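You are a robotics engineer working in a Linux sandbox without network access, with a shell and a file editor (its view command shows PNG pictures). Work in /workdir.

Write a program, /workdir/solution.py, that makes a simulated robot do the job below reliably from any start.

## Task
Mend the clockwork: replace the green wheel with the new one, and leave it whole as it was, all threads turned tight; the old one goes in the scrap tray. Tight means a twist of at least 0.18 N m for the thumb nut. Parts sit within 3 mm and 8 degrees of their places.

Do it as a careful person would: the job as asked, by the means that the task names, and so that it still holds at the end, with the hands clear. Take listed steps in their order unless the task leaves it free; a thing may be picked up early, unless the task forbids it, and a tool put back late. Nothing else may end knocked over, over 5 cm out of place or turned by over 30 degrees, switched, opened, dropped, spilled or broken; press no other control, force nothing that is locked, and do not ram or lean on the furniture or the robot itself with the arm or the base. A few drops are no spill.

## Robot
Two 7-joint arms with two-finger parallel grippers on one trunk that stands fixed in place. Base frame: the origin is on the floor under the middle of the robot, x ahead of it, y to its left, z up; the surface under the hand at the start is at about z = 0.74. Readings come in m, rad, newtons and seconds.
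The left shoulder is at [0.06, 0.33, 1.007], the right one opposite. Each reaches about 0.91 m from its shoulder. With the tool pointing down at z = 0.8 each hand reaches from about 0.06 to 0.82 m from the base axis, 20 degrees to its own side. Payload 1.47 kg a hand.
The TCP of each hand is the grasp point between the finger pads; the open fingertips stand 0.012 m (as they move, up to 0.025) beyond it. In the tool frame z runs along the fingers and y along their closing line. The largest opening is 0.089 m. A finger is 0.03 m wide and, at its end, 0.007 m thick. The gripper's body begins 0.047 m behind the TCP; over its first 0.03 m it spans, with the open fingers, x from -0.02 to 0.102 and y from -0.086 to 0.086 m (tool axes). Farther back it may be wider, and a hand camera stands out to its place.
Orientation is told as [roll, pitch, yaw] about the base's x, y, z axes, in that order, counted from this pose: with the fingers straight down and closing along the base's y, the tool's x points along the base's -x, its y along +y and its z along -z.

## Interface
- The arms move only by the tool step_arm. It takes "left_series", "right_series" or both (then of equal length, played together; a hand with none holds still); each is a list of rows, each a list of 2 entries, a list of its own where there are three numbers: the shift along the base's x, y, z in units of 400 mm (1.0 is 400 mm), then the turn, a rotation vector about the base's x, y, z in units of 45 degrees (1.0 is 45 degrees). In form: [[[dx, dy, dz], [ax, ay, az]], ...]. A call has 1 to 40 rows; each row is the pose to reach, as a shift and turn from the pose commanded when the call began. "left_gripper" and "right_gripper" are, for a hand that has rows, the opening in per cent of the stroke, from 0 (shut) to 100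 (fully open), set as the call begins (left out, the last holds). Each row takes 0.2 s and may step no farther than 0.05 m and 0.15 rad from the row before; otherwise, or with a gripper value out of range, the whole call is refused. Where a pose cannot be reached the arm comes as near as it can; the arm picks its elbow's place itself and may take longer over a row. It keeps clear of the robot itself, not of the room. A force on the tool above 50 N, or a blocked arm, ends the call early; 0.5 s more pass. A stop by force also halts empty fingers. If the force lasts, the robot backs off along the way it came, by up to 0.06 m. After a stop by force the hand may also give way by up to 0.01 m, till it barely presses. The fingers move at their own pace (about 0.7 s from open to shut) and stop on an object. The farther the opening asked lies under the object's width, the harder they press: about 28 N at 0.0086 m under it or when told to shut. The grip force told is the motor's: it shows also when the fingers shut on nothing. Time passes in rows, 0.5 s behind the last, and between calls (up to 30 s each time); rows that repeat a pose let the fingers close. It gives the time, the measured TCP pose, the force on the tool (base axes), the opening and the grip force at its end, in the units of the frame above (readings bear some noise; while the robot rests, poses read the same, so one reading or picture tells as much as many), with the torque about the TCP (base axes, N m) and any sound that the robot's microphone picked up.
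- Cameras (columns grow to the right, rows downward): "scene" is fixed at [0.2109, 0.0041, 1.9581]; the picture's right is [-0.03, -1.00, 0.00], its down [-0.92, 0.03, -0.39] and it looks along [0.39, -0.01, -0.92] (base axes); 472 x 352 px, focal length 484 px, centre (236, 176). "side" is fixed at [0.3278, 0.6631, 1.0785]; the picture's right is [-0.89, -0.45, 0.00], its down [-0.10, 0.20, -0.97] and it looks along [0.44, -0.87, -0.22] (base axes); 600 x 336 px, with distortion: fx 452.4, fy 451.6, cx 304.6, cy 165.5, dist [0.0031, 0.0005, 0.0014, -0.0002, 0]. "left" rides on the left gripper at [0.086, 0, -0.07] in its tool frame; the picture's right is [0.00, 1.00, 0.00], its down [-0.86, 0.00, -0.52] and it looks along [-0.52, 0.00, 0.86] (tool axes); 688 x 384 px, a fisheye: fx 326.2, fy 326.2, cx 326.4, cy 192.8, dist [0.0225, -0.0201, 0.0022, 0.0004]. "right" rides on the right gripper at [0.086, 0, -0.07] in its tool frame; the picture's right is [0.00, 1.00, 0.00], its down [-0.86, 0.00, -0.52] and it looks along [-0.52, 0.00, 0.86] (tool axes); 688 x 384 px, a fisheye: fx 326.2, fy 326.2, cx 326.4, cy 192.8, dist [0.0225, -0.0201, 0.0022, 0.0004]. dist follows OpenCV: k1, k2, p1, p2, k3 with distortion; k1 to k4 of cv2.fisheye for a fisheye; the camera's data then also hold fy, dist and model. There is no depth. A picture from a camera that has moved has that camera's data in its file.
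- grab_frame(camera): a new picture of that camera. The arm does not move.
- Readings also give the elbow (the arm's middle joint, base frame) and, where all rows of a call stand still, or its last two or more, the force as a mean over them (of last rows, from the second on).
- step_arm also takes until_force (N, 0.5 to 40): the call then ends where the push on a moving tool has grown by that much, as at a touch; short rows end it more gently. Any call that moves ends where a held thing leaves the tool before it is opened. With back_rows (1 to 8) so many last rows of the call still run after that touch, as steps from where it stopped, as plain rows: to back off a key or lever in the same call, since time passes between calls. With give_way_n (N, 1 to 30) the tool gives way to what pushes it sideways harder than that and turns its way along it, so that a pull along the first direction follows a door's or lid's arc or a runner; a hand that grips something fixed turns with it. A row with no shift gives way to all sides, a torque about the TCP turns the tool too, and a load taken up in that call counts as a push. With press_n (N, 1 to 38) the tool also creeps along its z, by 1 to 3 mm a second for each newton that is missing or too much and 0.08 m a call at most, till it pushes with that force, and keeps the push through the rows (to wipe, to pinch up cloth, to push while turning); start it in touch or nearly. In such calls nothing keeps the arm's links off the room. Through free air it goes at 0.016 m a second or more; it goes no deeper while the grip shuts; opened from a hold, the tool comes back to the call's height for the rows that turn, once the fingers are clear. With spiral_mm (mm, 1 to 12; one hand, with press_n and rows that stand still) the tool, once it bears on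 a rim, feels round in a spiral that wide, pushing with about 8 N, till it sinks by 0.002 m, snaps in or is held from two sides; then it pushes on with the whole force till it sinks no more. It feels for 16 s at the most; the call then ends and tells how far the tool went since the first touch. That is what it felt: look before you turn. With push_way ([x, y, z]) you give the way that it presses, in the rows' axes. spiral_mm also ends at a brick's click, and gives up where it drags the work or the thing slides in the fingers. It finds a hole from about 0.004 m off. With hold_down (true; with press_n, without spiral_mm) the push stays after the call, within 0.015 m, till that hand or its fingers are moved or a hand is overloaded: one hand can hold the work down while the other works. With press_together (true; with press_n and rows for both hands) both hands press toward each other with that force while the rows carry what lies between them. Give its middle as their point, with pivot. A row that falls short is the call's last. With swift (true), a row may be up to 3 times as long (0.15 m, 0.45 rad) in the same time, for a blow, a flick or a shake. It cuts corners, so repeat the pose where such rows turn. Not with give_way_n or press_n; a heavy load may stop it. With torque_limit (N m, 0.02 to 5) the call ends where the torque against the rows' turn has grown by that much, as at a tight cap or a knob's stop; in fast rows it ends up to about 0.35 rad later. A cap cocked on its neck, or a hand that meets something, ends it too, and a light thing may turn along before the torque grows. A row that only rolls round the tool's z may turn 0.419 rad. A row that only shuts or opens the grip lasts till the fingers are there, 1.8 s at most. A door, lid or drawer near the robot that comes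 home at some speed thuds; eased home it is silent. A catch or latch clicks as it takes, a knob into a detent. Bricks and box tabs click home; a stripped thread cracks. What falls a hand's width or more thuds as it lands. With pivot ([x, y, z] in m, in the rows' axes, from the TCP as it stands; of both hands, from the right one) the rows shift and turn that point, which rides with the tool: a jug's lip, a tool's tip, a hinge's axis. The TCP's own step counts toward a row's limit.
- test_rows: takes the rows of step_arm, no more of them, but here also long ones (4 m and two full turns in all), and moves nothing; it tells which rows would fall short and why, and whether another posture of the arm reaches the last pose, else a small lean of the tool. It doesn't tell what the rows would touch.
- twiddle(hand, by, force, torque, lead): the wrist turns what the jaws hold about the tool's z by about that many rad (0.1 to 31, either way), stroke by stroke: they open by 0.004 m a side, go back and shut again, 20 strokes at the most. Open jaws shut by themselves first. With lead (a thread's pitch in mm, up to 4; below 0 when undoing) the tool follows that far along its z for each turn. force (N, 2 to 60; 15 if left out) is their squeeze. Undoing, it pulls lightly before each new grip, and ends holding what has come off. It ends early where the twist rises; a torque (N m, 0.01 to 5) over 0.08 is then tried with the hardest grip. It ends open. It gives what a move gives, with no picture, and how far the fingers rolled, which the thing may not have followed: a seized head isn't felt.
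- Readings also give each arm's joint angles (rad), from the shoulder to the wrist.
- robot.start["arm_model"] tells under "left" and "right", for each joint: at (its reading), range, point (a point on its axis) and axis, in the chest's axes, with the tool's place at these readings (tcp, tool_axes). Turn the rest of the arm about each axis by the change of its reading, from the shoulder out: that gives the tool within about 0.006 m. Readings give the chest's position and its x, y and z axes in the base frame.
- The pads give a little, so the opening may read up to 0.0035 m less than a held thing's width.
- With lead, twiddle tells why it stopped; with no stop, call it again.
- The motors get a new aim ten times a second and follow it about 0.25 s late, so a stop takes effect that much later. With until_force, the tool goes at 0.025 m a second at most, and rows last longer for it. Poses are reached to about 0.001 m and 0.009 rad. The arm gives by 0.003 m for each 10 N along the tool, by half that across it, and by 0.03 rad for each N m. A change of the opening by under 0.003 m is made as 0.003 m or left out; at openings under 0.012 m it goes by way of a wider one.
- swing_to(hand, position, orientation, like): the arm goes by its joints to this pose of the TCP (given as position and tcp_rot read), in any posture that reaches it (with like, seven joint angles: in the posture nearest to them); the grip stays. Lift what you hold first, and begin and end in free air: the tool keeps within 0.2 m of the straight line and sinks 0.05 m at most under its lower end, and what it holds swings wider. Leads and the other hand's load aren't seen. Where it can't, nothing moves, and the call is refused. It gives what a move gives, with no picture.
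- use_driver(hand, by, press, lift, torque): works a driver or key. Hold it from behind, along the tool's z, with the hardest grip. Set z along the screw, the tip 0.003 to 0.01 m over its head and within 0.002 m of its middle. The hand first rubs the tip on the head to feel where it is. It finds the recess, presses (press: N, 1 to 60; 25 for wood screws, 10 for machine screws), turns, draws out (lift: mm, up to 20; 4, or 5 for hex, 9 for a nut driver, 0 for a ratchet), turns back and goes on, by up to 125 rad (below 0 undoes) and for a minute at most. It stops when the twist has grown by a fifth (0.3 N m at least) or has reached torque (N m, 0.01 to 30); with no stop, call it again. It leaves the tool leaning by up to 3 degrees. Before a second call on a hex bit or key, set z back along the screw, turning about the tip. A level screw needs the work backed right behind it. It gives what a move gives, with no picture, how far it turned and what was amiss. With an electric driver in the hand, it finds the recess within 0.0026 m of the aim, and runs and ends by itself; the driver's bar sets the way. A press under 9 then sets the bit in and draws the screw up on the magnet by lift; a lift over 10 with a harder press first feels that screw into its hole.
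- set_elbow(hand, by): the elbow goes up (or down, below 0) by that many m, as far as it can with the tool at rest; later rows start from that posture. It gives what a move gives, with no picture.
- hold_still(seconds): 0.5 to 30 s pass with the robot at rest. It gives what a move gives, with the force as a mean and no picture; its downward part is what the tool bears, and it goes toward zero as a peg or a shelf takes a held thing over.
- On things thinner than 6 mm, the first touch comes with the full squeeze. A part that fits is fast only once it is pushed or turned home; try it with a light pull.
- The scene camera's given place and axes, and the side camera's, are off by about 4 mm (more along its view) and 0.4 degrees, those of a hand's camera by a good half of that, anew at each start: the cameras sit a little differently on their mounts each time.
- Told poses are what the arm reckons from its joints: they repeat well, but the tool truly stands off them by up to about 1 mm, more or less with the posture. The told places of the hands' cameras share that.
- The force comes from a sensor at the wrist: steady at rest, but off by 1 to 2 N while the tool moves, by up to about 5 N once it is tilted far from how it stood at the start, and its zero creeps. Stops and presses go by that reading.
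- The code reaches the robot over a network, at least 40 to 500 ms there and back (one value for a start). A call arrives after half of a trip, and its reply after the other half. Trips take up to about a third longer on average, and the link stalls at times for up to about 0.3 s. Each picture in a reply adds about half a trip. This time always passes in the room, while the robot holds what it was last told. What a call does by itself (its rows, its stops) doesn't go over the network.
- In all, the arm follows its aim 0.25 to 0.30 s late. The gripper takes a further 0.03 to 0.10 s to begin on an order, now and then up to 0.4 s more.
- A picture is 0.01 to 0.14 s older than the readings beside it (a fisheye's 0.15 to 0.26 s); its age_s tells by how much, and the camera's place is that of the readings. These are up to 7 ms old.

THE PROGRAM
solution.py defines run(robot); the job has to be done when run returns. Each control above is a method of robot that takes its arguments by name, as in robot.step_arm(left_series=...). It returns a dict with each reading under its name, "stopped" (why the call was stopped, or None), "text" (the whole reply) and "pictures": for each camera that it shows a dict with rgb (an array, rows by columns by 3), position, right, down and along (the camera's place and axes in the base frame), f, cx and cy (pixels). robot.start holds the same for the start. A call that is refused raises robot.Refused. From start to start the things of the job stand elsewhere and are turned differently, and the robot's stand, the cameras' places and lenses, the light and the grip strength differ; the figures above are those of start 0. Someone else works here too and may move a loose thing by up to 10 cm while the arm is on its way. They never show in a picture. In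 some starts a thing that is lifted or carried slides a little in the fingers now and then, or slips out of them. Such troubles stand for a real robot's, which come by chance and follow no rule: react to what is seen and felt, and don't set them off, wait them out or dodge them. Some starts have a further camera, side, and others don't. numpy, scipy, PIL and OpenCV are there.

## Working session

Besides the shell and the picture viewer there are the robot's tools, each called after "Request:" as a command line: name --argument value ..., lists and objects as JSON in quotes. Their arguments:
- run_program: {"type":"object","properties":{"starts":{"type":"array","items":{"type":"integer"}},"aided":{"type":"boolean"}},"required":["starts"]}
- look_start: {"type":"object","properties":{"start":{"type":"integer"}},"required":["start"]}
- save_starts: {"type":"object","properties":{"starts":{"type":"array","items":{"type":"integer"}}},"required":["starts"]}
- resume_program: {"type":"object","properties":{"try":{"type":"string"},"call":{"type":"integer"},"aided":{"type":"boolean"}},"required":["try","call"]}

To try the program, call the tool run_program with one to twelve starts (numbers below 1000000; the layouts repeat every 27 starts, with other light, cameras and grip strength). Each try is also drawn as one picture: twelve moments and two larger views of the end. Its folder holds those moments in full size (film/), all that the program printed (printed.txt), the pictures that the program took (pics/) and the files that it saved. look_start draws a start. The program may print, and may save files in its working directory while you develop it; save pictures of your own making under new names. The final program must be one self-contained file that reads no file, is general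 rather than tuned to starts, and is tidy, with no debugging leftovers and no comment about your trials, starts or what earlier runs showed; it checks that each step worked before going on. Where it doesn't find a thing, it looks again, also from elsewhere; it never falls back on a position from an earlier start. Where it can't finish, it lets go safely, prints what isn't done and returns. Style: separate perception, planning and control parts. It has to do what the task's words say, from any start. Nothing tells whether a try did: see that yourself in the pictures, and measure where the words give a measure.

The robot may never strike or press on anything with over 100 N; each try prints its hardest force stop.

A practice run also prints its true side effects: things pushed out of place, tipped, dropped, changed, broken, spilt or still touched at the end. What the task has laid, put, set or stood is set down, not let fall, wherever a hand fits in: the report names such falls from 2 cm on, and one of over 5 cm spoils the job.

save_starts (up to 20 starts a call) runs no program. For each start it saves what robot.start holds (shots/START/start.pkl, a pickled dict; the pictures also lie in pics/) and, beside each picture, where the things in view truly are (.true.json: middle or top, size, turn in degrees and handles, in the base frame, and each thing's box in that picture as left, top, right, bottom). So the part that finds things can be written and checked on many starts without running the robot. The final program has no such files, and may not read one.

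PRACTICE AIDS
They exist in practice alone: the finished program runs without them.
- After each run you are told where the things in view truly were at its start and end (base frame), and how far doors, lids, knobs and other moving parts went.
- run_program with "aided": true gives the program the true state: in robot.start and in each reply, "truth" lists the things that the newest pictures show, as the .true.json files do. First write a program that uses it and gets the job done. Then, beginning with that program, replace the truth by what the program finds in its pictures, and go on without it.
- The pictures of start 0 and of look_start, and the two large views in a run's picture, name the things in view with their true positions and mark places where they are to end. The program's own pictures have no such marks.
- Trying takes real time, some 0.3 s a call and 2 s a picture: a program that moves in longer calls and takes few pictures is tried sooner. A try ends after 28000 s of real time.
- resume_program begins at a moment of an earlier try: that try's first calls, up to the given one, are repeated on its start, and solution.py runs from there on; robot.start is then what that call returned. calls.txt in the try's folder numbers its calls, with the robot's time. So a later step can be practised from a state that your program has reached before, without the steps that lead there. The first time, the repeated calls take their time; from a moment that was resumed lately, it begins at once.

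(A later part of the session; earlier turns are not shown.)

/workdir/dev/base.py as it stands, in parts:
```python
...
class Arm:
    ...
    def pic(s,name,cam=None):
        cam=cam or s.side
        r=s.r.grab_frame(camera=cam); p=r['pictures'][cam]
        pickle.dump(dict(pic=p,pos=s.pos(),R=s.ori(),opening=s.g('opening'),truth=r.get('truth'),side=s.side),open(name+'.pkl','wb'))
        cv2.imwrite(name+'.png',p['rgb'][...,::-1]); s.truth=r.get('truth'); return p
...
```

View /workdir/m1.png

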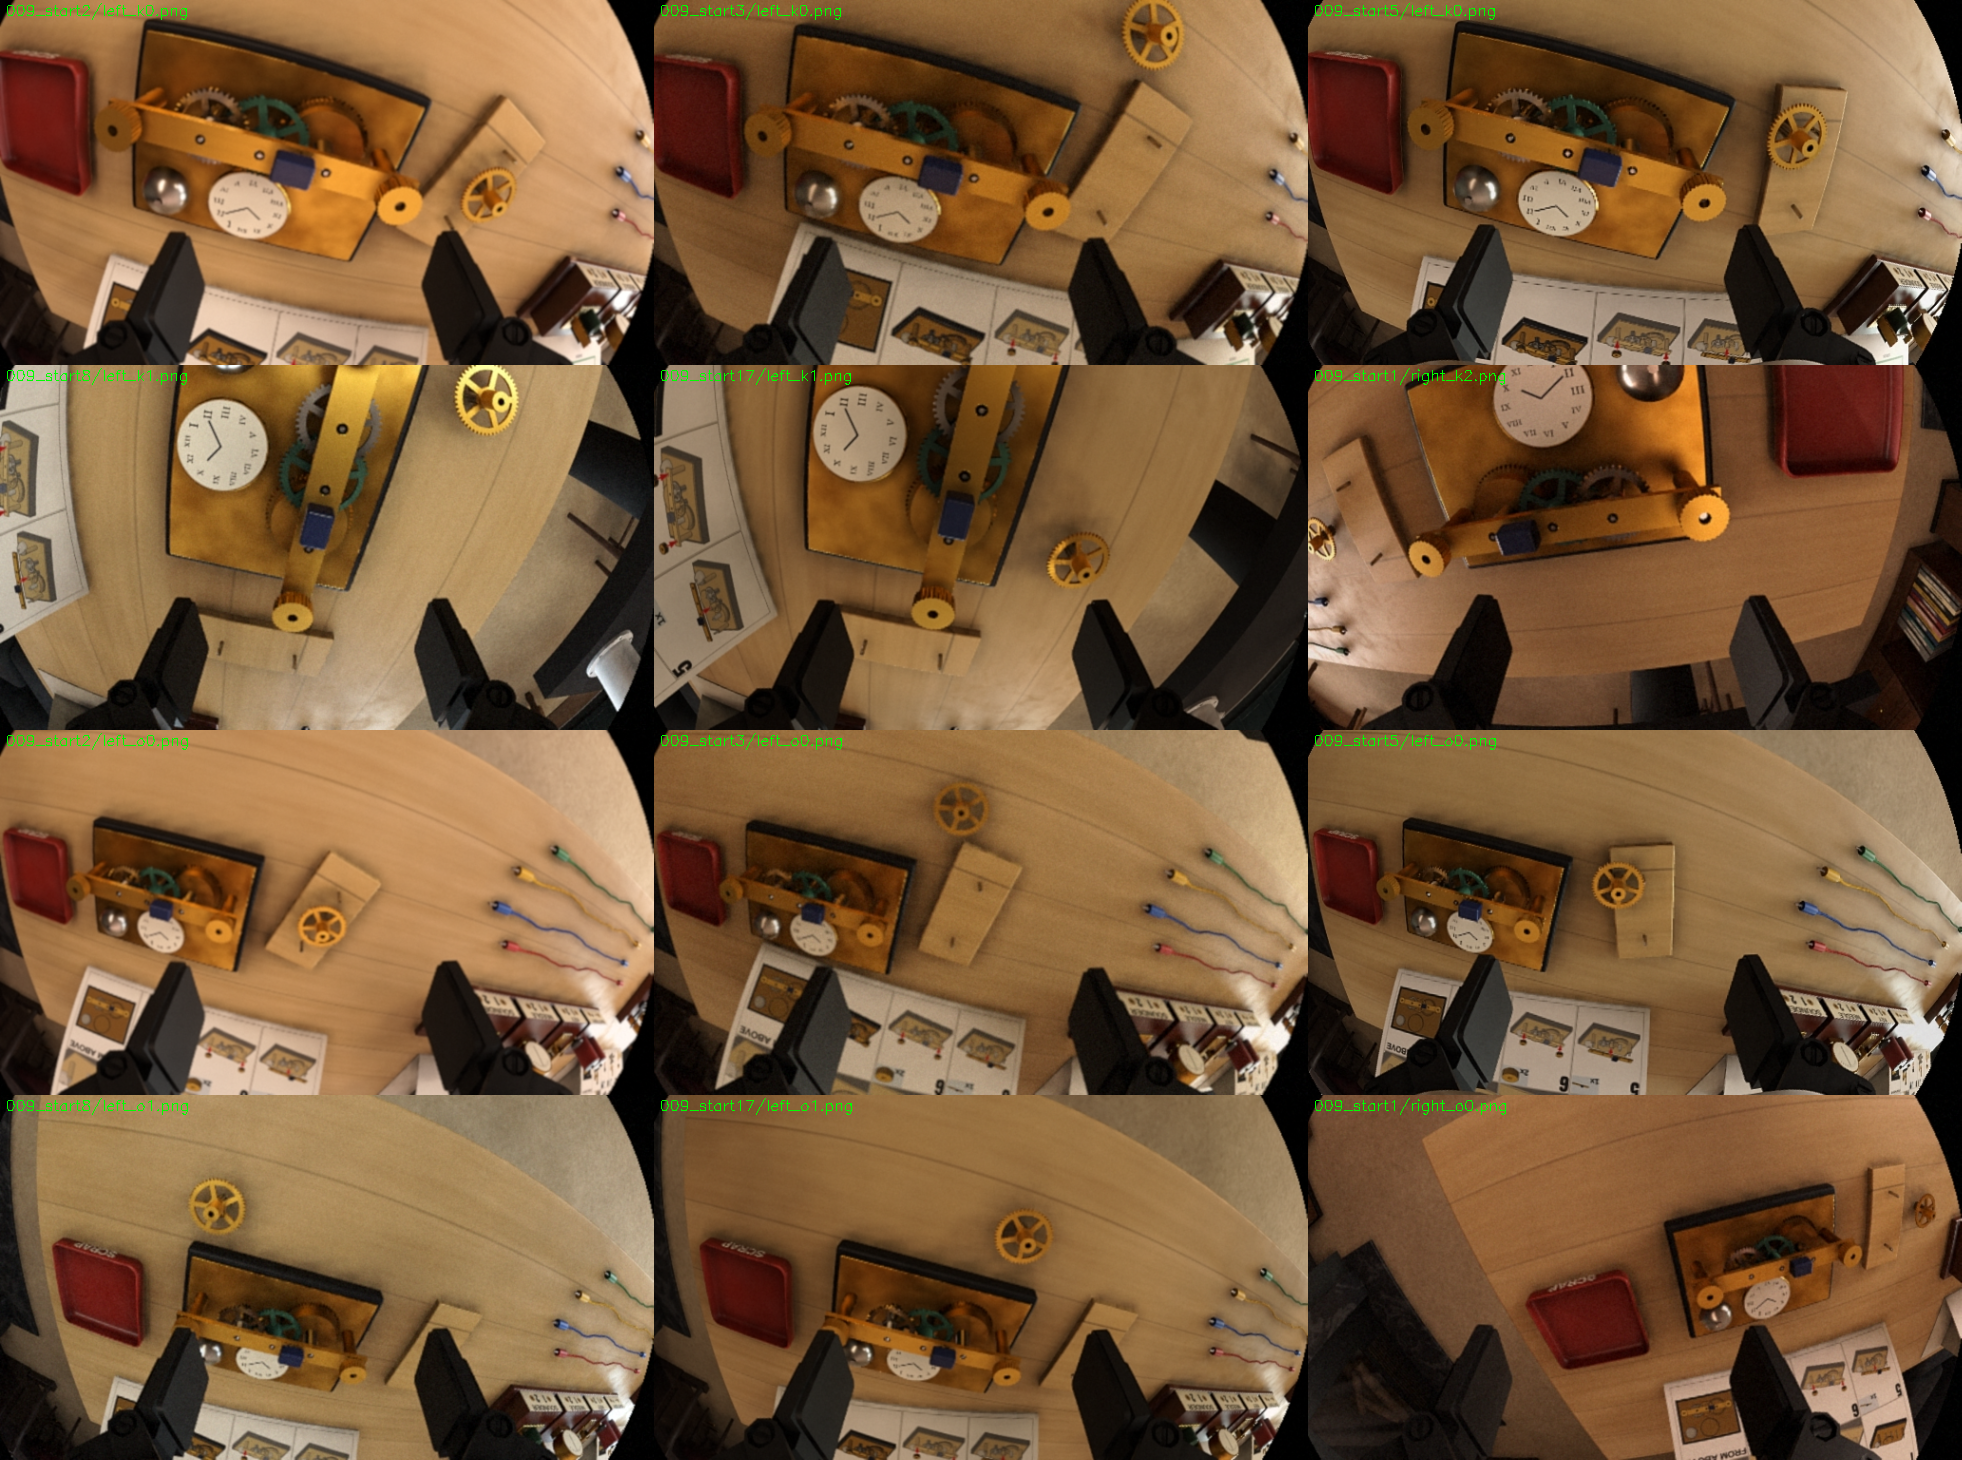

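```bash
cd /workdir/runs; python3 -c "
import cv2,numpy as np
def c(f,x,y,w=220,h=150,s=4.3): return cv2.resize(cv2.imread(f)[y:y+h,x:x+w],None,fx=s,fy=s,interpolation=cv2.INTER_CUBIC)
a=np.vstack([np.hstack([c('007_start0/c22.png',100,30),c('007_start0/c22.png',300,100)]),np.hstack([c('007_start0/c16.png',70,110),c('003_start0/a10.png',220,160)])])
cv2.imwrite('../m1.png',a)
"; python3 -c "
import pickle,numpy as np
for s in range(5):
    st=pickle.load(open(f'../shots/{s}/start.pkl','rb'))
    for h in ('left','right'):
        p=st['pictures'][h]; print(s,h,p['position']-st[h+'_position'],p['along'],p['f'],p['cx'],p['cy'],p['dist'])
    p=st['pictures']['scene']; print({k:v for k,v in p.items() if k!='rgb'})
"
```

```text
0 left [-0.0862  0.0002  0.0707] [ 5.165e-01  4.000e-04 -8.563e-01] 326.2 326.4 192.8 [ 0.0225 -0.0201  0.0022  0.0004]
0 right [-0.0865  0.0003  0.0699] [ 5.167e-01  2.000e-04 -8.561e-01] 326.2 326.4 192.8 [ 0.0225 -0.0201  0.0022  0.0004]
{'position': array([0.2109, 0.0041, 1.9581]), 'right': array([-0.0277, -0.9996,  0.    ]), 'down': array([-0.9206,  0.0255, -0.3896]), 'along': array([ 0.3895, -0.0108, -0.921 ]), 'f': 483.6, 'cx': 236.0, 'cy': 176.0, 'age_s': 0.108}
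1 left [-0.0859  0.0004  0.0707] [ 5.178e-01 -8.000e-04 -8.555e-01] 326.2 326.4 192.8 [ 0.0225 -0.0201  0.0022  0.0004]
1 right [-0.0857  0.0003  0.0705] [ 5.177e-01 -8.000e-04 -8.555e-01] 326.2 326.4 192.8 [ 0.0225 -0.0201  0.0022  0.0004]
{'position': array([0.1603, 0.0705, 2.1428]), 'right': array([ 0.0229, -0.9997,  0.    ]), 'down': array([-0.9279, -0.0212, -0.3722]), 'along': array([ 0.3721,  0.0085, -0.9281]), 'f': 483.6, 'cx': 236.0, 'cy': 176.0, 'age_s': 0.051}
2 left [-0.0852  0.0003  0.0708] [ 5.168e-01 -2.000e-04 -8.562e-01] 326.2 326.4 192.8 [ 0.0225 -0.0201  0.0022  0.0004]
2 right [-0.0859  0.0005  0.0701] [ 0.5191 -0.0017 -0.8547] 326.2 326.4 192.8 [ 0.0225 -0.0201  0.0022  0.0004]
{'position': array([0.2686, 0.0342, 1.6721]), 'right': array([-0.1687, -0.9857,  0.    ]), 'down': array([-0.9104,  0.1559, -0.3832]), 'along': array([ 0.3777, -0.0647, -0.9237]), 'f': 483.6, 'cx': 236.0, 'cy': 176.0, 'age_s': 0.039}
3 left [-0.0855 -0.0001  0.0707] [ 5.167e-01  3.000e-04 -8.562e-01] 326.2 326.4 192.8 [ 0.0225 -0.0201  0.0022  0.0004]
3 right [-8.53e-02 -1.00e-04  7.05e-02] [ 5.163e-01  5.000e-04 -8.564e-01] 326.2 326.4 192.8 [ 0.0225 -0.0201  0.0022  0.0004]
{'position': array([ 0.4347, -0.2052,  2.0802]), 'right': array([ 0.9287, -0.3709,  0.    ]), 'down': array([-0.3636, -0.9105, -0.1972]), 'along': array([ 0.0731,  0.1831, -0.9804]), 'f': 483.6, 'cx': 236.0, 'cy': 176.0, 'age_s': 0.016}
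4 left [-8.63e-02  1.00e-04  7.10e-02] [ 5.137e-01 -7.000e-04 -8.580e-01] 326.2 326.4 192.8 [ 0.0225 -0.0201  0.0022  0.0004]
4 right [-0.0862 -0.0003  0.0702] [ 5.161e-01 -8.000e-04 -8.565e-01] 326.2 326.4 192.8 [ 0.0225 -0.0201  0.0022  0.0004]
{'position': array([0.3298, 0.0466, 1.6757]), 'right': array([ 0.2435, -0.9699,  0.    ]), 'down': array([-0.919 , -0.2307, -0.3198]), 'along': array([ 0.3102,  0.0779, -0.9475]), 'f': 483.6, 'cx': 236.0, 'cy': 176.0, 'age_s': 0.045}
```

View /workdir/m1.png

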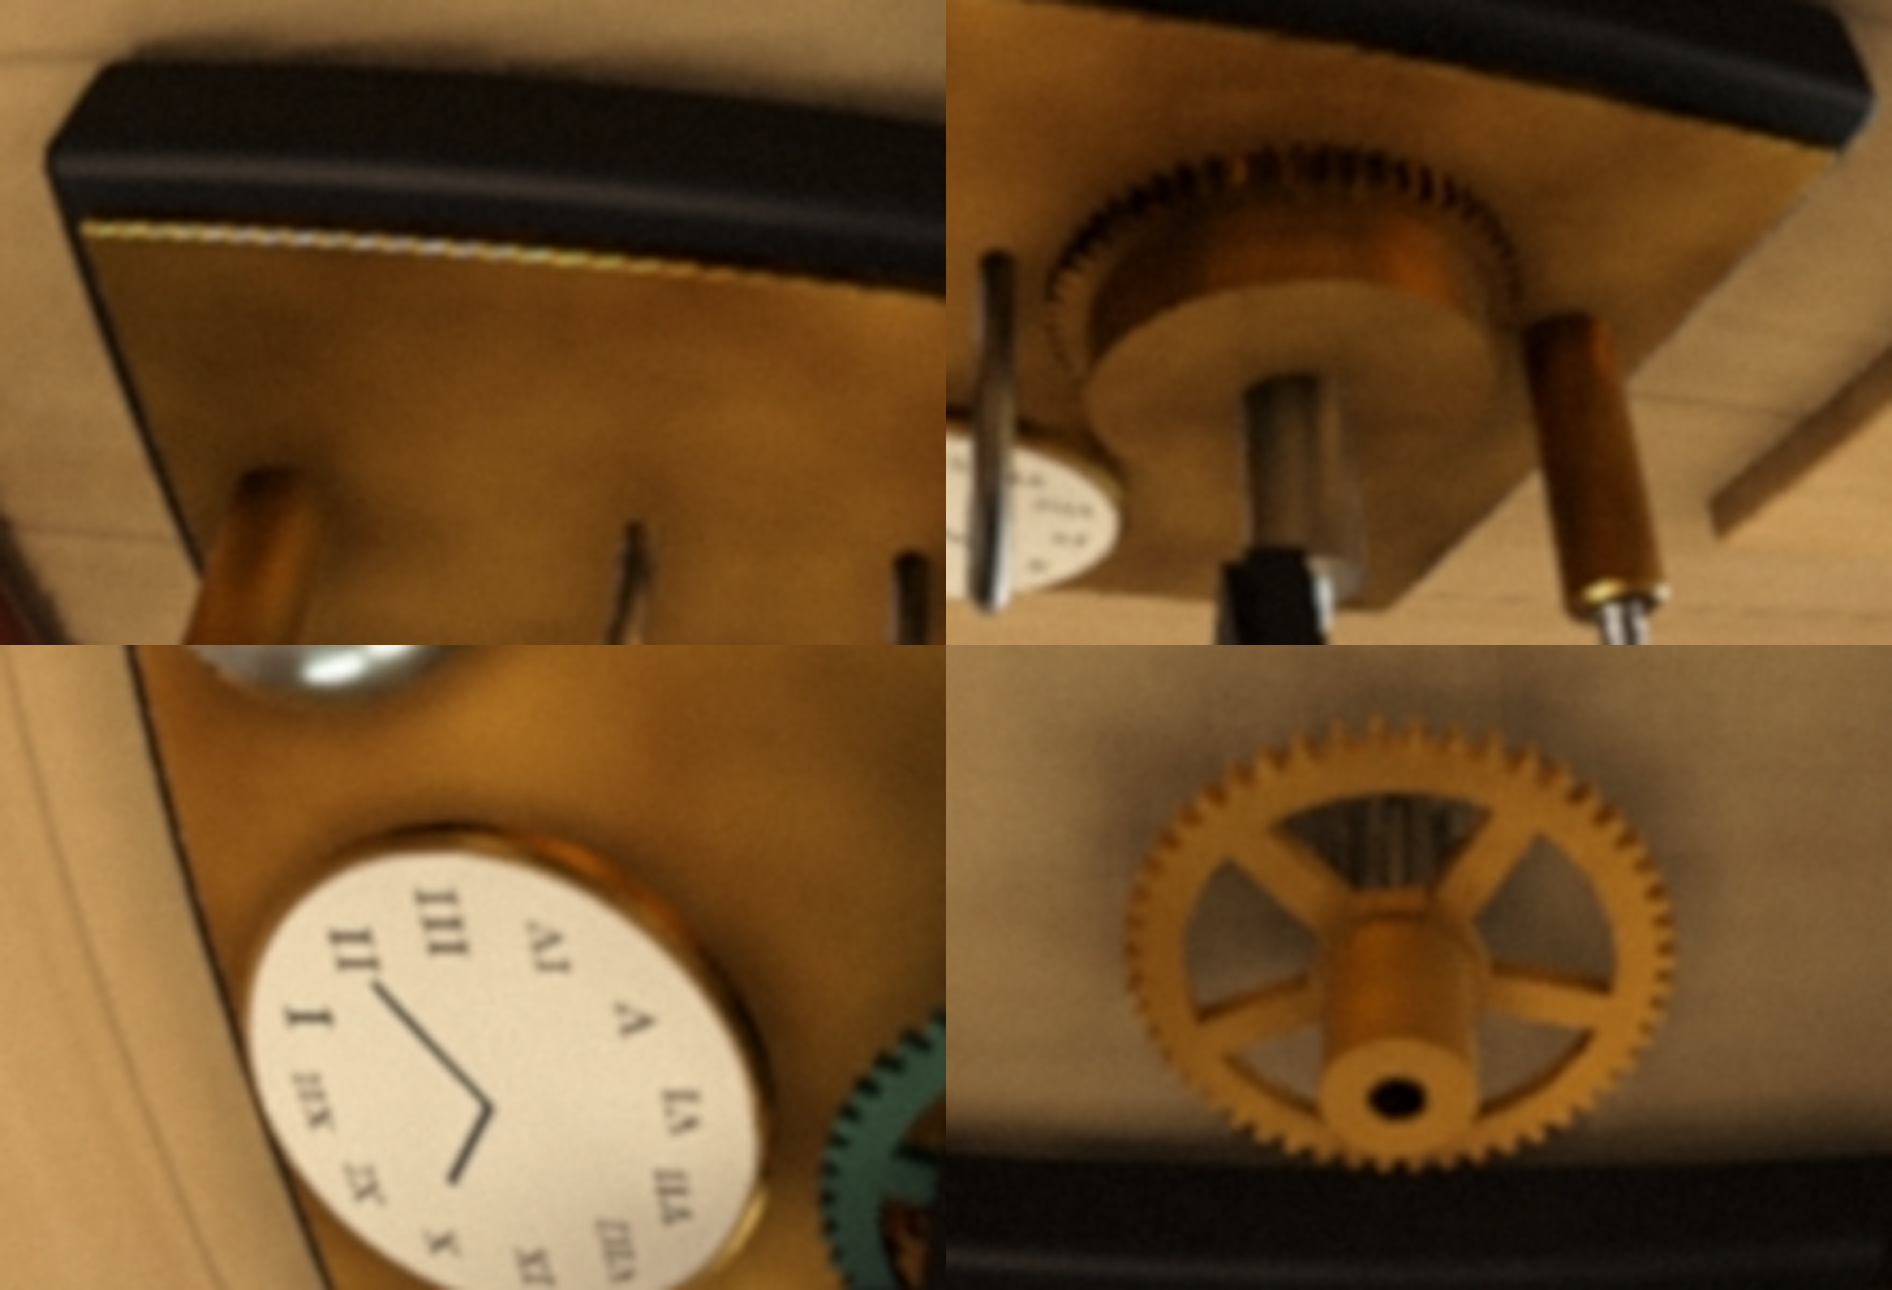

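```bash
cd /workdir; cat > dev/p0.py <<'E'
import copy
import cv2
import numpy as np
from scipy.spatial.transform import Rotation

def unit(v):
    v = np.asarray(v, float)
    return v / np.maximum(np.linalg.norm(v, axis=-1, keepdims=True), 1e-12)

def turn(rotvec):
    return Rotation.from_rotvec(rotvec).as_matrix()

def about_z(angle):
    return turn([0.0, 0.0, angle])

class View:
    def __init__(self, pic, tool=None):
        self.rgb = pic["rgb"].astype(np.float32)
        self.size = self.rgb.shape[1::-1]
        self.told_origin = np.array(pic["position"], float)
        u, _, vt = np.linalg.svd(np.array([pic["right"], pic["down"], pic["along"]], float).T)
        self.told_axes = u @ vt
        self.origin, self.axes = self.told_origin, self.told_axes
        self.focal = np.array([pic["f"], pic.get("fy", pic["f"])])
        self.centre = np.array([pic["cx"], pic["cy"]]) - 0.5
        self.fisheye = pic.get("model") == "fisheye"
        self.dist = np.array(pic.get("dist", np.zeros(5)), float)
        self.tool = tool
    def mounted(self, m):
        o = copy.copy(self)
        o.origin = self.told_origin + self.told_axes @ m[:3]
        o.axes = self.told_axes @ turn(m[3:])
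        return o
    def project(self, points):
        q = (np.asarray(points) - self.origin) @ self.axes
        r = np.hypot(q[..., 0], q[..., 1]) + 1e-12
        if self.fisheye:
            a = np.arctan2(r, q[..., 2]); s = a * a; k = self.dist
            scale = a * (1 + s * (k[0] + s * (k[1] + s * (k[2] + s * k[3])))) / r
        else:
            z = np.maximum(q[..., 2], 1e-3); s = (r / z) ** 2
            scale = (1 + s * (self.dist[0] + s * self.dist[1])) / z
        return q[..., :2] * scale[..., None] * self.focal + self.centre
    def ortho(self, c, half, z, res):
        n = int(round(half / res)); g = np.arange(-n, n + 1) * res
        X, Y = np.meshgrid(c[0] + g, c[1] + g, indexing="ij")
        uv = self.project(np.stack([X, Y, np.full_like(X, z)], -1)).astype(np.float32)
        return cv2.remap(self.rgb, uv[..., 0], uv[..., 1], cv2.INTER_CUBIC)
def load(f):
    import pickle
    d = pickle.load(open(f if f.endswith('.pkl') else f + '.pkl', 'rb'))
    v = View(d['pic'], (d['pos'], d['R'], d['opening'])); v.truth = d['truth']; v.name = f
    return v
E
cat > t1.py <<'E'
import sys; sys.path.insert(0,'dev')
from p0 import *
def o(f,c,half,z,res,step):
    im=np.clip(load(f).ortho(c,half,z,res),0,255).astype(np.uint8)[...,::-1].copy()
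    n=im.shape[0]//2
    for k in np.arange(-int(half/step),int(half/step)+1):
        p=int(round(n+k*step/res)); col=(255,255,0) if k==0 else (255,100,0)
        im[p,::4]=col; im[::4,p]=col
    return im
a=o('runs/003_start0/a2',(0.655,0.055),0.12,0.766,0.00025,0.02)
b=o('runs/003_start0/a2',(0.655,0.055),0.12,0.813,0.00025,0.02)
c=o('runs/007_start0/c19',(0.56,0.2005),0.03,0.74+0.021,0.0000625,0.005)
d=o('runs/007_start0/c14',(0.53,-0.011),0.03,0.74+0.028,0.0000625,0.005)
cv2.imwrite('m1.png',np.vstack([np.hstack([a,b]),np.hstack([c,d])]))
E
python3 t1.py
```

```text
(no output)
```

View /workdir/m1.png

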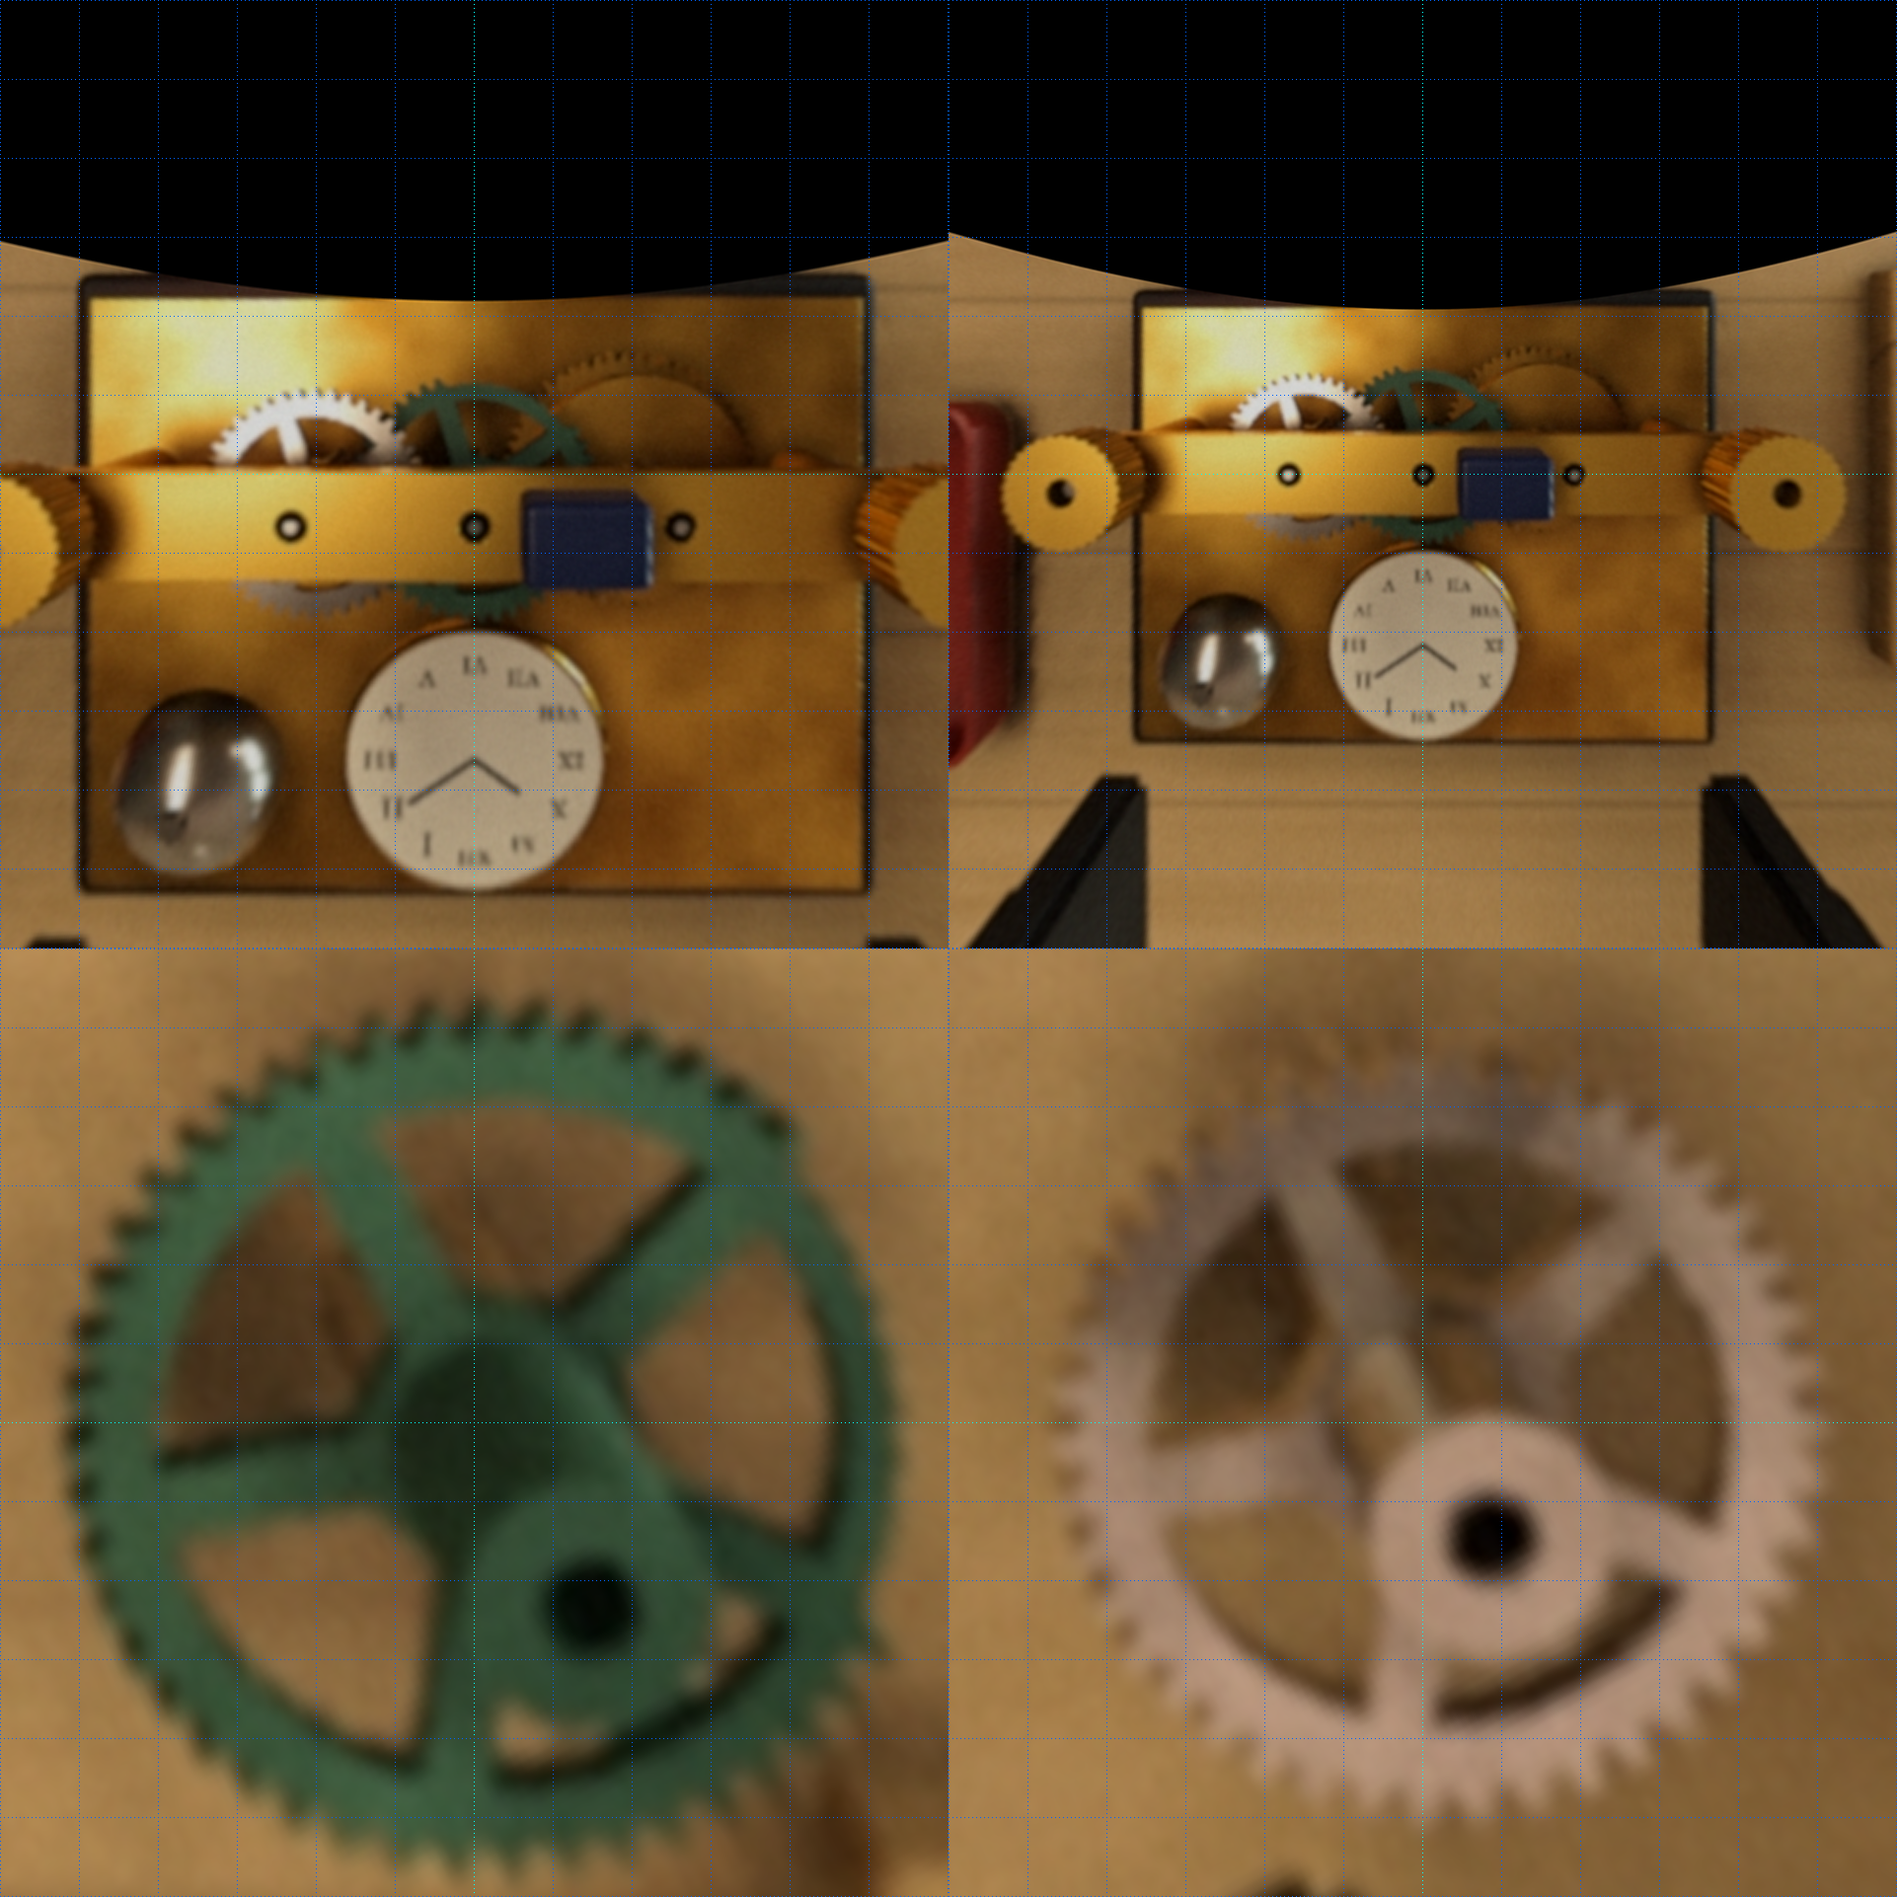

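```bash
cd /workdir; cat > dev/p1.py <<'E'
from p0 import *
from scipy.ndimage import gaussian_filter1d
LUMA=(0.45,0.4,0.15); BLUE=(0.0,0.15,0.85); ANY=(0,0,0)
class Edges:
    def __init__(s, at, along, out, tone, tag=''):
        s.at=np.asarray(at,float); n=len(s.at)
        s.along=np.broadcast_to(along,(n,3)).astype(float); s.out=np.broadcast_to(out,(n,3)).astype(float); s.tone=np.broadcast_to(tone,(n,3)).astype(float)
        s.tag=np.broadcast_to(np.array(tag,object),(n,))
    def __getitem__(s,m): return Edges(s.at[m],s.along[m],s.out[m],s.tone[m],s.tag[m])
def join(*e): return Edges(*[np.concatenate([getattr(x,k) for x in e]) for k in('at','along','out','tone','tag')])
def ring(c,r,n,tone,tag=''):
    a=(np.arange(n)+.5)*2*np.pi/n; out=np.c_[np.cos(a),np.sin(a),0*a]
    return Edges(np.array(c)+r*out,np.c_[-out[:,1],out[:,0],0*a],out,tone,tag)
def line(a,b,n,out,tone,tag=''):
    a=np.array(a,float);b=np.array(b,float)
    return Edges(a+np.linspace(0,1,n)[:,None]*(b-a),unit(b-a),out,tone,tag)
def blocked(eye,pts,lo,hi):
    d=pts-eye; d=np.where(np.abs(d)<1e-9,1e-9,d)
    a=(np.array(lo)-eye)/d; b=(np.array(hi)-eye)/d
    t0=np.minimum(a,b).max(-1); t1=np.maximum(a,b).min(-1)
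    return (t0<t1)&(t0<0.995)&(t1>0)
def tip(op): return np.interp(op,[0,0.011,0.027,0.04,0.053,0.089],[0.024,0.0247,0.0249,0.024,0.022,0.012])
def clear(v,pts,margin=3):
    uv=v.project(pts); w,h=v.size
    ok=(uv[...,0]>margin)&(uv[...,0]<w-1-margin)&(uv[...,1]>margin)&(uv[...,1]<h-1-margin)
    ok&=np.linalg.norm(uv-v.centre,axis=-1)<(335 if v.fisheye else 1e4)
    if v.tool is not None:
        p,R,op=v.tool; eye=(v.origin-p)@R; q=(pts-p)@R; t=tip(op)
        for sg in(1,-1):
            for x,y0,y1,z0,z1 in((0.0162,-0.0007,0.0085,-0.05,0.0012),(0.0162,0.001,0.0165,-0.05,-0.010),(0.0175,0.001,0.08,-0.09,-0.034)):
                ys=sorted((sg*(op/2+y0),sg*(op/2+y1)))
                ok&=~blocked(eye,q,(-x,ys[0],t+z0),(x,ys[1],t+z1))
    return ok
def frame2d(v,e,R,t):
    P=e.at@R.T+t; uv=v.project(P)
    T=unit(v.project(P+1e-4*e.along@R.T)-uv); N=np.c_[-T[:,1],T[:,0]]
    N*=np.where(((v.project(P+1e-4*e.out@R.T)-uv)*N).sum(1)<0,-1,1)[:,None]
    return uv,T,N
def measure(v,e,R,t,span):
    uv,T,N=frame2d(v,e,R,t)
    s=np.arange(-span-3,span+3.01,0.5); 
    prof=0
    for k in(-1.2,0,1.2):
        q=(uv[:,None]+s[None,:,None]*N[:,None]+k*T[:,None]).astype(np.float32)
        prof=prof+cv2.remap(v.rgb,q[...,0],q[...,1],cv2.INTER_LINEAR,borderMode=cv2.BORDER_REPLICATE)/3
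    g=gaussian_filter1d(prof,1.6,axis=1,order=1)*2
    signed=np.abs(e.tone).sum(1)>0
    m=np.where(signed[:,None],(g*e.tone[:,None]).sum(2),np.linalg.norm(g,axis=2)/1.4)
    peak=(m[:,1:-1]>=m[:,:-2])&(m[:,1:-1]>m[:,2:])&(np.abs(s[1:-1])<=span)
    sc=np.where(peak,np.maximum(m[:,1:-1],0)*np.exp(-0.5*(s[1:-1]/(0.7*span))**2),0)
    i=sc.argmax(1)+1; r=np.arange(len(i)); a,b,c=m[r,i-1],m[r,i],m[r,i+1]
    d=s[i]+0.25*(a-c)/np.minimum(a-2*b+c,-1e-6)
    level=0.025*np.median(v.rgb[::8,::8,1])
    w=np.where(sc.max(1)>0,b**2/(b**2+level**2),0)
    return uv+np.where(w>0,d,0)[:,None]*N,N,w
def align(views,scene,x0,sigma,spans,dbg=None):
    """scene(x,k) -> view,R,t,edges(callable eye)"""
    x=np.array(x0,float); x0=x.copy(); sigma=np.array(sigma,float)
    for span in spans:
        obs=[]
        for k in range(len(views)):
            v,R,t,model=scene(x,k); e,keep=model((v.origin-t)@R); keep=keep&clear(v,e.at@R.T+t)
            if keep.sum()>0: obs.append((k,keep,e[keep],*measure(v,e[keep],R,t,span)))
        def res(x):
            o=[]
            for k,keep,e,uv,N,w in obs:
                v,R,t,model=scene(x,k); at=model((v.origin-t)@R)[0].at[keep]
                o.append(((v.project(at@R.T+t)-uv)*N).sum(1))
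            return np.concatenate(o)
        W=np.concatenate([o[-1] for o in obs]); r=res(x)
        J=np.array([(res(x+1e-5*d)-r)/1e-5 for d in np.eye(len(x))]).T
        dx=np.zeros(len(x)); c=max(0.5,span/5)
        for it in range(8):
            w=W/(1+((r+J@dx)/(c*(3 if it<2 else 1)))**2)
            H=J.T@(J*w[:,None])+np.diag(1/sigma**2)
            dx=-np.linalg.solve(H,J.T@(w*r)+(x-x0)/sigma**2)
        x=x+dx; r=r+J@dx
    tags=np.concatenate([o[2].tag for o in obs])
    return x,dict(r=r,W=W,tags=tags,obs=obs,H=H,q=float((W*(np.abs(r)<1.0)).mean()))
def draw(v,obs,scale=3,R=None,t=None):
    im=cv2.resize(v.rgb[...,::-1].astype(np.uint8),None,fx=scale,fy=scale,interpolation=cv2.INTER_CUBIC)
    k,keep,e,uv,N,w=obs
    for p,ww in zip(uv,w): cv2.circle(im,tuple(((p+.5)*scale).astype(int)),1,(0,255,0) if ww>.5 else (0,0,255),-1)
    if R is not None:
        for p in v.project(e.at@R.T+t): cv2.circle(im,tuple(((p+.5)*scale).astype(int)),1,(255,255,0),-1)
    return im
E
cat > t2.py <<'E'
import sys; sys.path.insert(0,'dev')
from p1 import *
neg=lambda t:tuple(-x for x in t)
G0=dict(x0=-0.045,x1=0.105,y=0.098,pz=0.026,dx=0.06,dy=0,dz=0.043,dr=0.029,hr=0.003,h1=-0.034,h2=0.038,ny=0.081,nr=0.003)
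def clock(g,bridge=True):
    def model(eye):
        z=g['pz']
        e=join(line((g['x0'],-.09,z),(g['x0'],.09,z),40,(-1,0,0),neg(LUMA),'front'),line((g['x1'],-.09,z),(g['x1'],.09,z),40,(1,0,0),neg(LUMA),'back'),
          line((-.04,g['y'],z),(.1,g['y'],z),30,(0,1,0),neg(LUMA),'left'),line((-.04,-g['y'],z),(.1,-g['y'],z),30,(0,-1,0),neg(LUMA),'right'))
        d=eye-e.at; keep=(d*e.out).sum(1)/d[:,2]>-0.35
        dial=ring((g['dx'],g['dy'],g['dz']),g['dr'],70,neg(BLUE),'dial')
        e=join(e,dial); keep=np.r_[keep,np.ones(70,bool)]
        keep&=~blocked(eye,e.at,(-.014,-.097,0.06),(.014,.097,0.09))&~blocked(eye,e.at,(-.027,-.06,0.03),(.027,.07,0.055))
        for y in(-1,1): keep&=~blocked(eye,e.at,(-.008,y*.081-.008,0.03),(.008,y*.081+.008,0.07))
        keep&=(e.tag=='dial')|~blocked(eye,e.at,(.028,-.085,0.03),(.1,.032,0.06))
        if bridge:
            h=join(*[ring((0,y,0.073),g['hr'],12,LUMA,'hole') for y in(g['h1'],0,g['h2'])],*[ring((0,y*g['ny'],0.088),g['nr'],12,LUMA,'nut') for y in(1,-1)])
            k=~blocked(eye,h.at,(-.008,.008,0.073),(.008,.030,0.087))
            e=join(e,h);keep=np.r_[keep,k]
        return e,keep
    return model
if __name__=='__main__':
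    keys=list(G0)
    sets=[(['runs/003_start0/a%d'%i for i in (0,1,2,3,4,5,6,8,9)],(0.655,0.055))]
    for s,c in((2,(.605,.005)),(3,(.555,-.045)),(5,(.655,.055)),(17,(.655,-.045))):
        for h in('left','right'): sets.append((['runs/009_start%d/%s_%s'%(s,h,k) for k in('k0','k1','k2','k3')],c))
    for fs,c in sets:
        views=[load(f) for f in fs]
        def scene(x,k): return views[k].mounted(x[4:10]),about_z(x[3]),x[:3],clock(dict(zip(keys,x[10:])))
        x0=np.r_[c,0.74,0,np.zeros(6),[G0[k] for k in keys]]
        sg=np.r_[[.002,.002,1e-4,.01],[.003]*3,[.006]*3,[.002 if k not in('ny','pz') else 1e-5 for k in keys]]
        x,i=align(views,scene,x0,sg,(10,6,4,3,2,2))
        np.set_printoptions(precision=2,suppress=True,linewidth=200)
        print(fs[0],'q %.2f'%i['q'],(x-x0)[:10]*1e3); print('    ',{k:round(float(v)*1e3,2) for k,v in zip(keys,x[10:])})
        print('    ',{t:'%.2f'%np.median(np.abs(i['r'][i['tags']==t])) for t in set(i['tags'])})
        if 'start0' in fs[0]:
            ims=[draw(scene(x,o[0])[0],o,1.4) for o in i['obs'][1:9]]
            cv2.imwrite('m1.png',np.vstack([np.hstack(ims[j:j+2]) for j in(0,2,6)]))
E
python3 t2.py
```

```text
runs/003_start0/a0 q 0.92 [-0.38  0.14 -0.06  3.67  0.06 -0.42 -0.49 -1.42  0.04 -4.22]
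     {'x0': -45.13, 'x1': 104.4, 'y': 97.99, 'pz': 26.0, 'dx': 68.5, 'dy': -0.41, 'dz': 32.45, 'dr': 31.12, 'hr': 2.89, 'h1': -33.96, 'h2': 38.03, 'ny': 81.0, 'nr': 2.91}
     {'front': '0.26', 'back': '0.11', 'left': '0.23', 'dial': '0.23', 'right': '0.40', 'hole': '0.24', 'nut': '0.33'}
runs/009_start2/left_k0 q 0.90 [-0.35  0.98  0.   -1.61 -1.52  0.99  2.35 -2.87  1.97  2.34]
     {'x0': -44.92, 'x1': 104.91, 'y': 98.44, 'pz': 26.0, 'dx': 68.56, 'dy': -0.12, 'dz': 31.3, 'dr': 31.31, 'hr': 2.88, 'h1': -34.0, 'h2': 38.09, 'ny': 81.0, 'nr': 2.95}
     {'front': '0.15', 'back': '0.13', 'dial': '0.19', 'left': '0.17', 'hole': '0.34', 'nut': '0.31'}
runs/009_start2/right_k0 q 0.93 [-0.02 -0.17  0.    4.17  1.51 -3.12 -0.34 -4.23 -0.66  0.63]
     {'x0': -44.76, 'x1': 104.15, 'y': 97.45, 'pz': 26.0, 'dx': 68.33, 'dy': -0.31, 'dz': 32.26, 'dr': 31.12, 'hr': 2.89, 'h1': -33.91, 'h2': 37.96, 'ny': 81.0, 'nr': 2.92}
     {'front': '0.15', 'back': '0.10', 'dial': '0.23', 'right': '0.52', 'hole': '0.23', 'nut': '0.23'}
runs/009_start3/left_k0 q 0.97 [-0.09 -0.1   0.   -3.92  1.66 -1.34  2.84 -2.08  1.19 -1.49]
     {'x0': -44.79, 'x1': 104.48, 'y': 98.17, 'pz': 26.0, 'dx': 68.52, 'dy': -0.09, 'dz': 32.04, 'dr': 31.14, 'hr': 2.98, 'h1': -33.94, 'h2': 38.04, 'ny': 81.0, 'nr': 2.99}
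     {'front': '0.17', 'back': '0.23', 'dial': '0.19', 'left': '0.13', 'hole': '0.19', 'nut': '0.11'}
runs/009_start3/right_k0 q 0.97 [ 0.52  0.6   0.    1.94  0.79 -1.76  2.23  1.75  1.03  0.71]
     {'x0': -44.79, 'x1': 104.49, 'y': 97.09, 'pz': 26.0, 'dx': 68.57, 'dy': -0.19, 'dz': 32.34, 'dr': 31.1, 'hr': 2.95, 'h1': -33.86, 'h2': 37.79, 'ny': 81.0, 'nr': 2.92}
     {'front': '0.27', 'back': '0.10', 'dial': '0.18', 'right': '0.14', 'hole': '0.22', 'nut': '0.33'}
runs/009_start5/left_k0 q 0.73 [-0.07 -0.79 -0.   -1.33 -0.2   2.32 -0.56 -4.88  0.59 -0.53]
     {'x0': -44.56, 'x1': 104.29, 'y': 98.02, 'pz': 26.0, 'dx': 65.54, 'dy': 1.54, 'dz': 38.84, 'dr': 27.8, 'hr': 2.95, 'h1': -33.84, 'h2': 38.1, 'ny': 81.0, 'nr': 3.15}
     {'front': '0.17', 'back': '0.08', 'dial': '0.55', 'left': '0.22', 'hole': '0.21', 'nut': '0.21'}
runs/009_start5/right_k0 q 0.96 [ 0.25 -1.01  0.    0.86  4.36  1.62  1.8   1.98 -0.57 -1.94]
     {'x0': -44.92, 'x1': 104.45, 'y': 97.66, 'pz': 26.0, 'dx': 68.61, 'dy': -0.37, 'dz': 31.78, 'dr': 31.28, 'hr': 2.92, 'h1': -33.93, 'h2': 37.97, 'ny': 81.0, 'nr': 2.91}
     {'front': '0.17', 'back': '0.06', 'dial': '0.20', 'right': '0.14', 'hole': '0.17', 'nut': '0.18'}
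runs/009_start17/left_k0 q 0.80 [ 0.88 -1.23  0.   -3.22 -0.38 -0.58  3.63  0.07  6.06  2.65]
     {'x0': -44.99, 'x1': 105.0, 'y': 99.76, 'pz': 26.0, 'dx': 68.51, 'dy': -0.29, 'dz': 31.11, 'dr': 31.23, 'hr': 2.92, 'h1': -34.0, 'h2': 38.03, 'ny': 81.0, 'nr': 3.06}
     {'front': '0.13', 'left': '0.06', 'dial': '0.23', 'hole': '0.31', 'nut': '0.19'}
runs/009_start17/right_k0 q 0.87 [ 1.78 -0.5   0.   -3.3  -1.61 -1.74  2.93  7.11  0.49 -1.25]
     {'x0': -44.9, 'x1': 105.4, 'y': 97.22, 'pz': 26.0, 'dx': 68.81, 'dy': 0.04, 'dz': 31.73, 'dr': 31.2, 'hr': 2.95, 'h1': -33.88, 'h2': 37.94, 'ny': 81.0, 'nr': 3.08}
     {'front': '0.25', 'back': '0.08', 'dial': '0.45', 'right': '0.65', 'hole': '0.39', 'nut': '0.31'}
```

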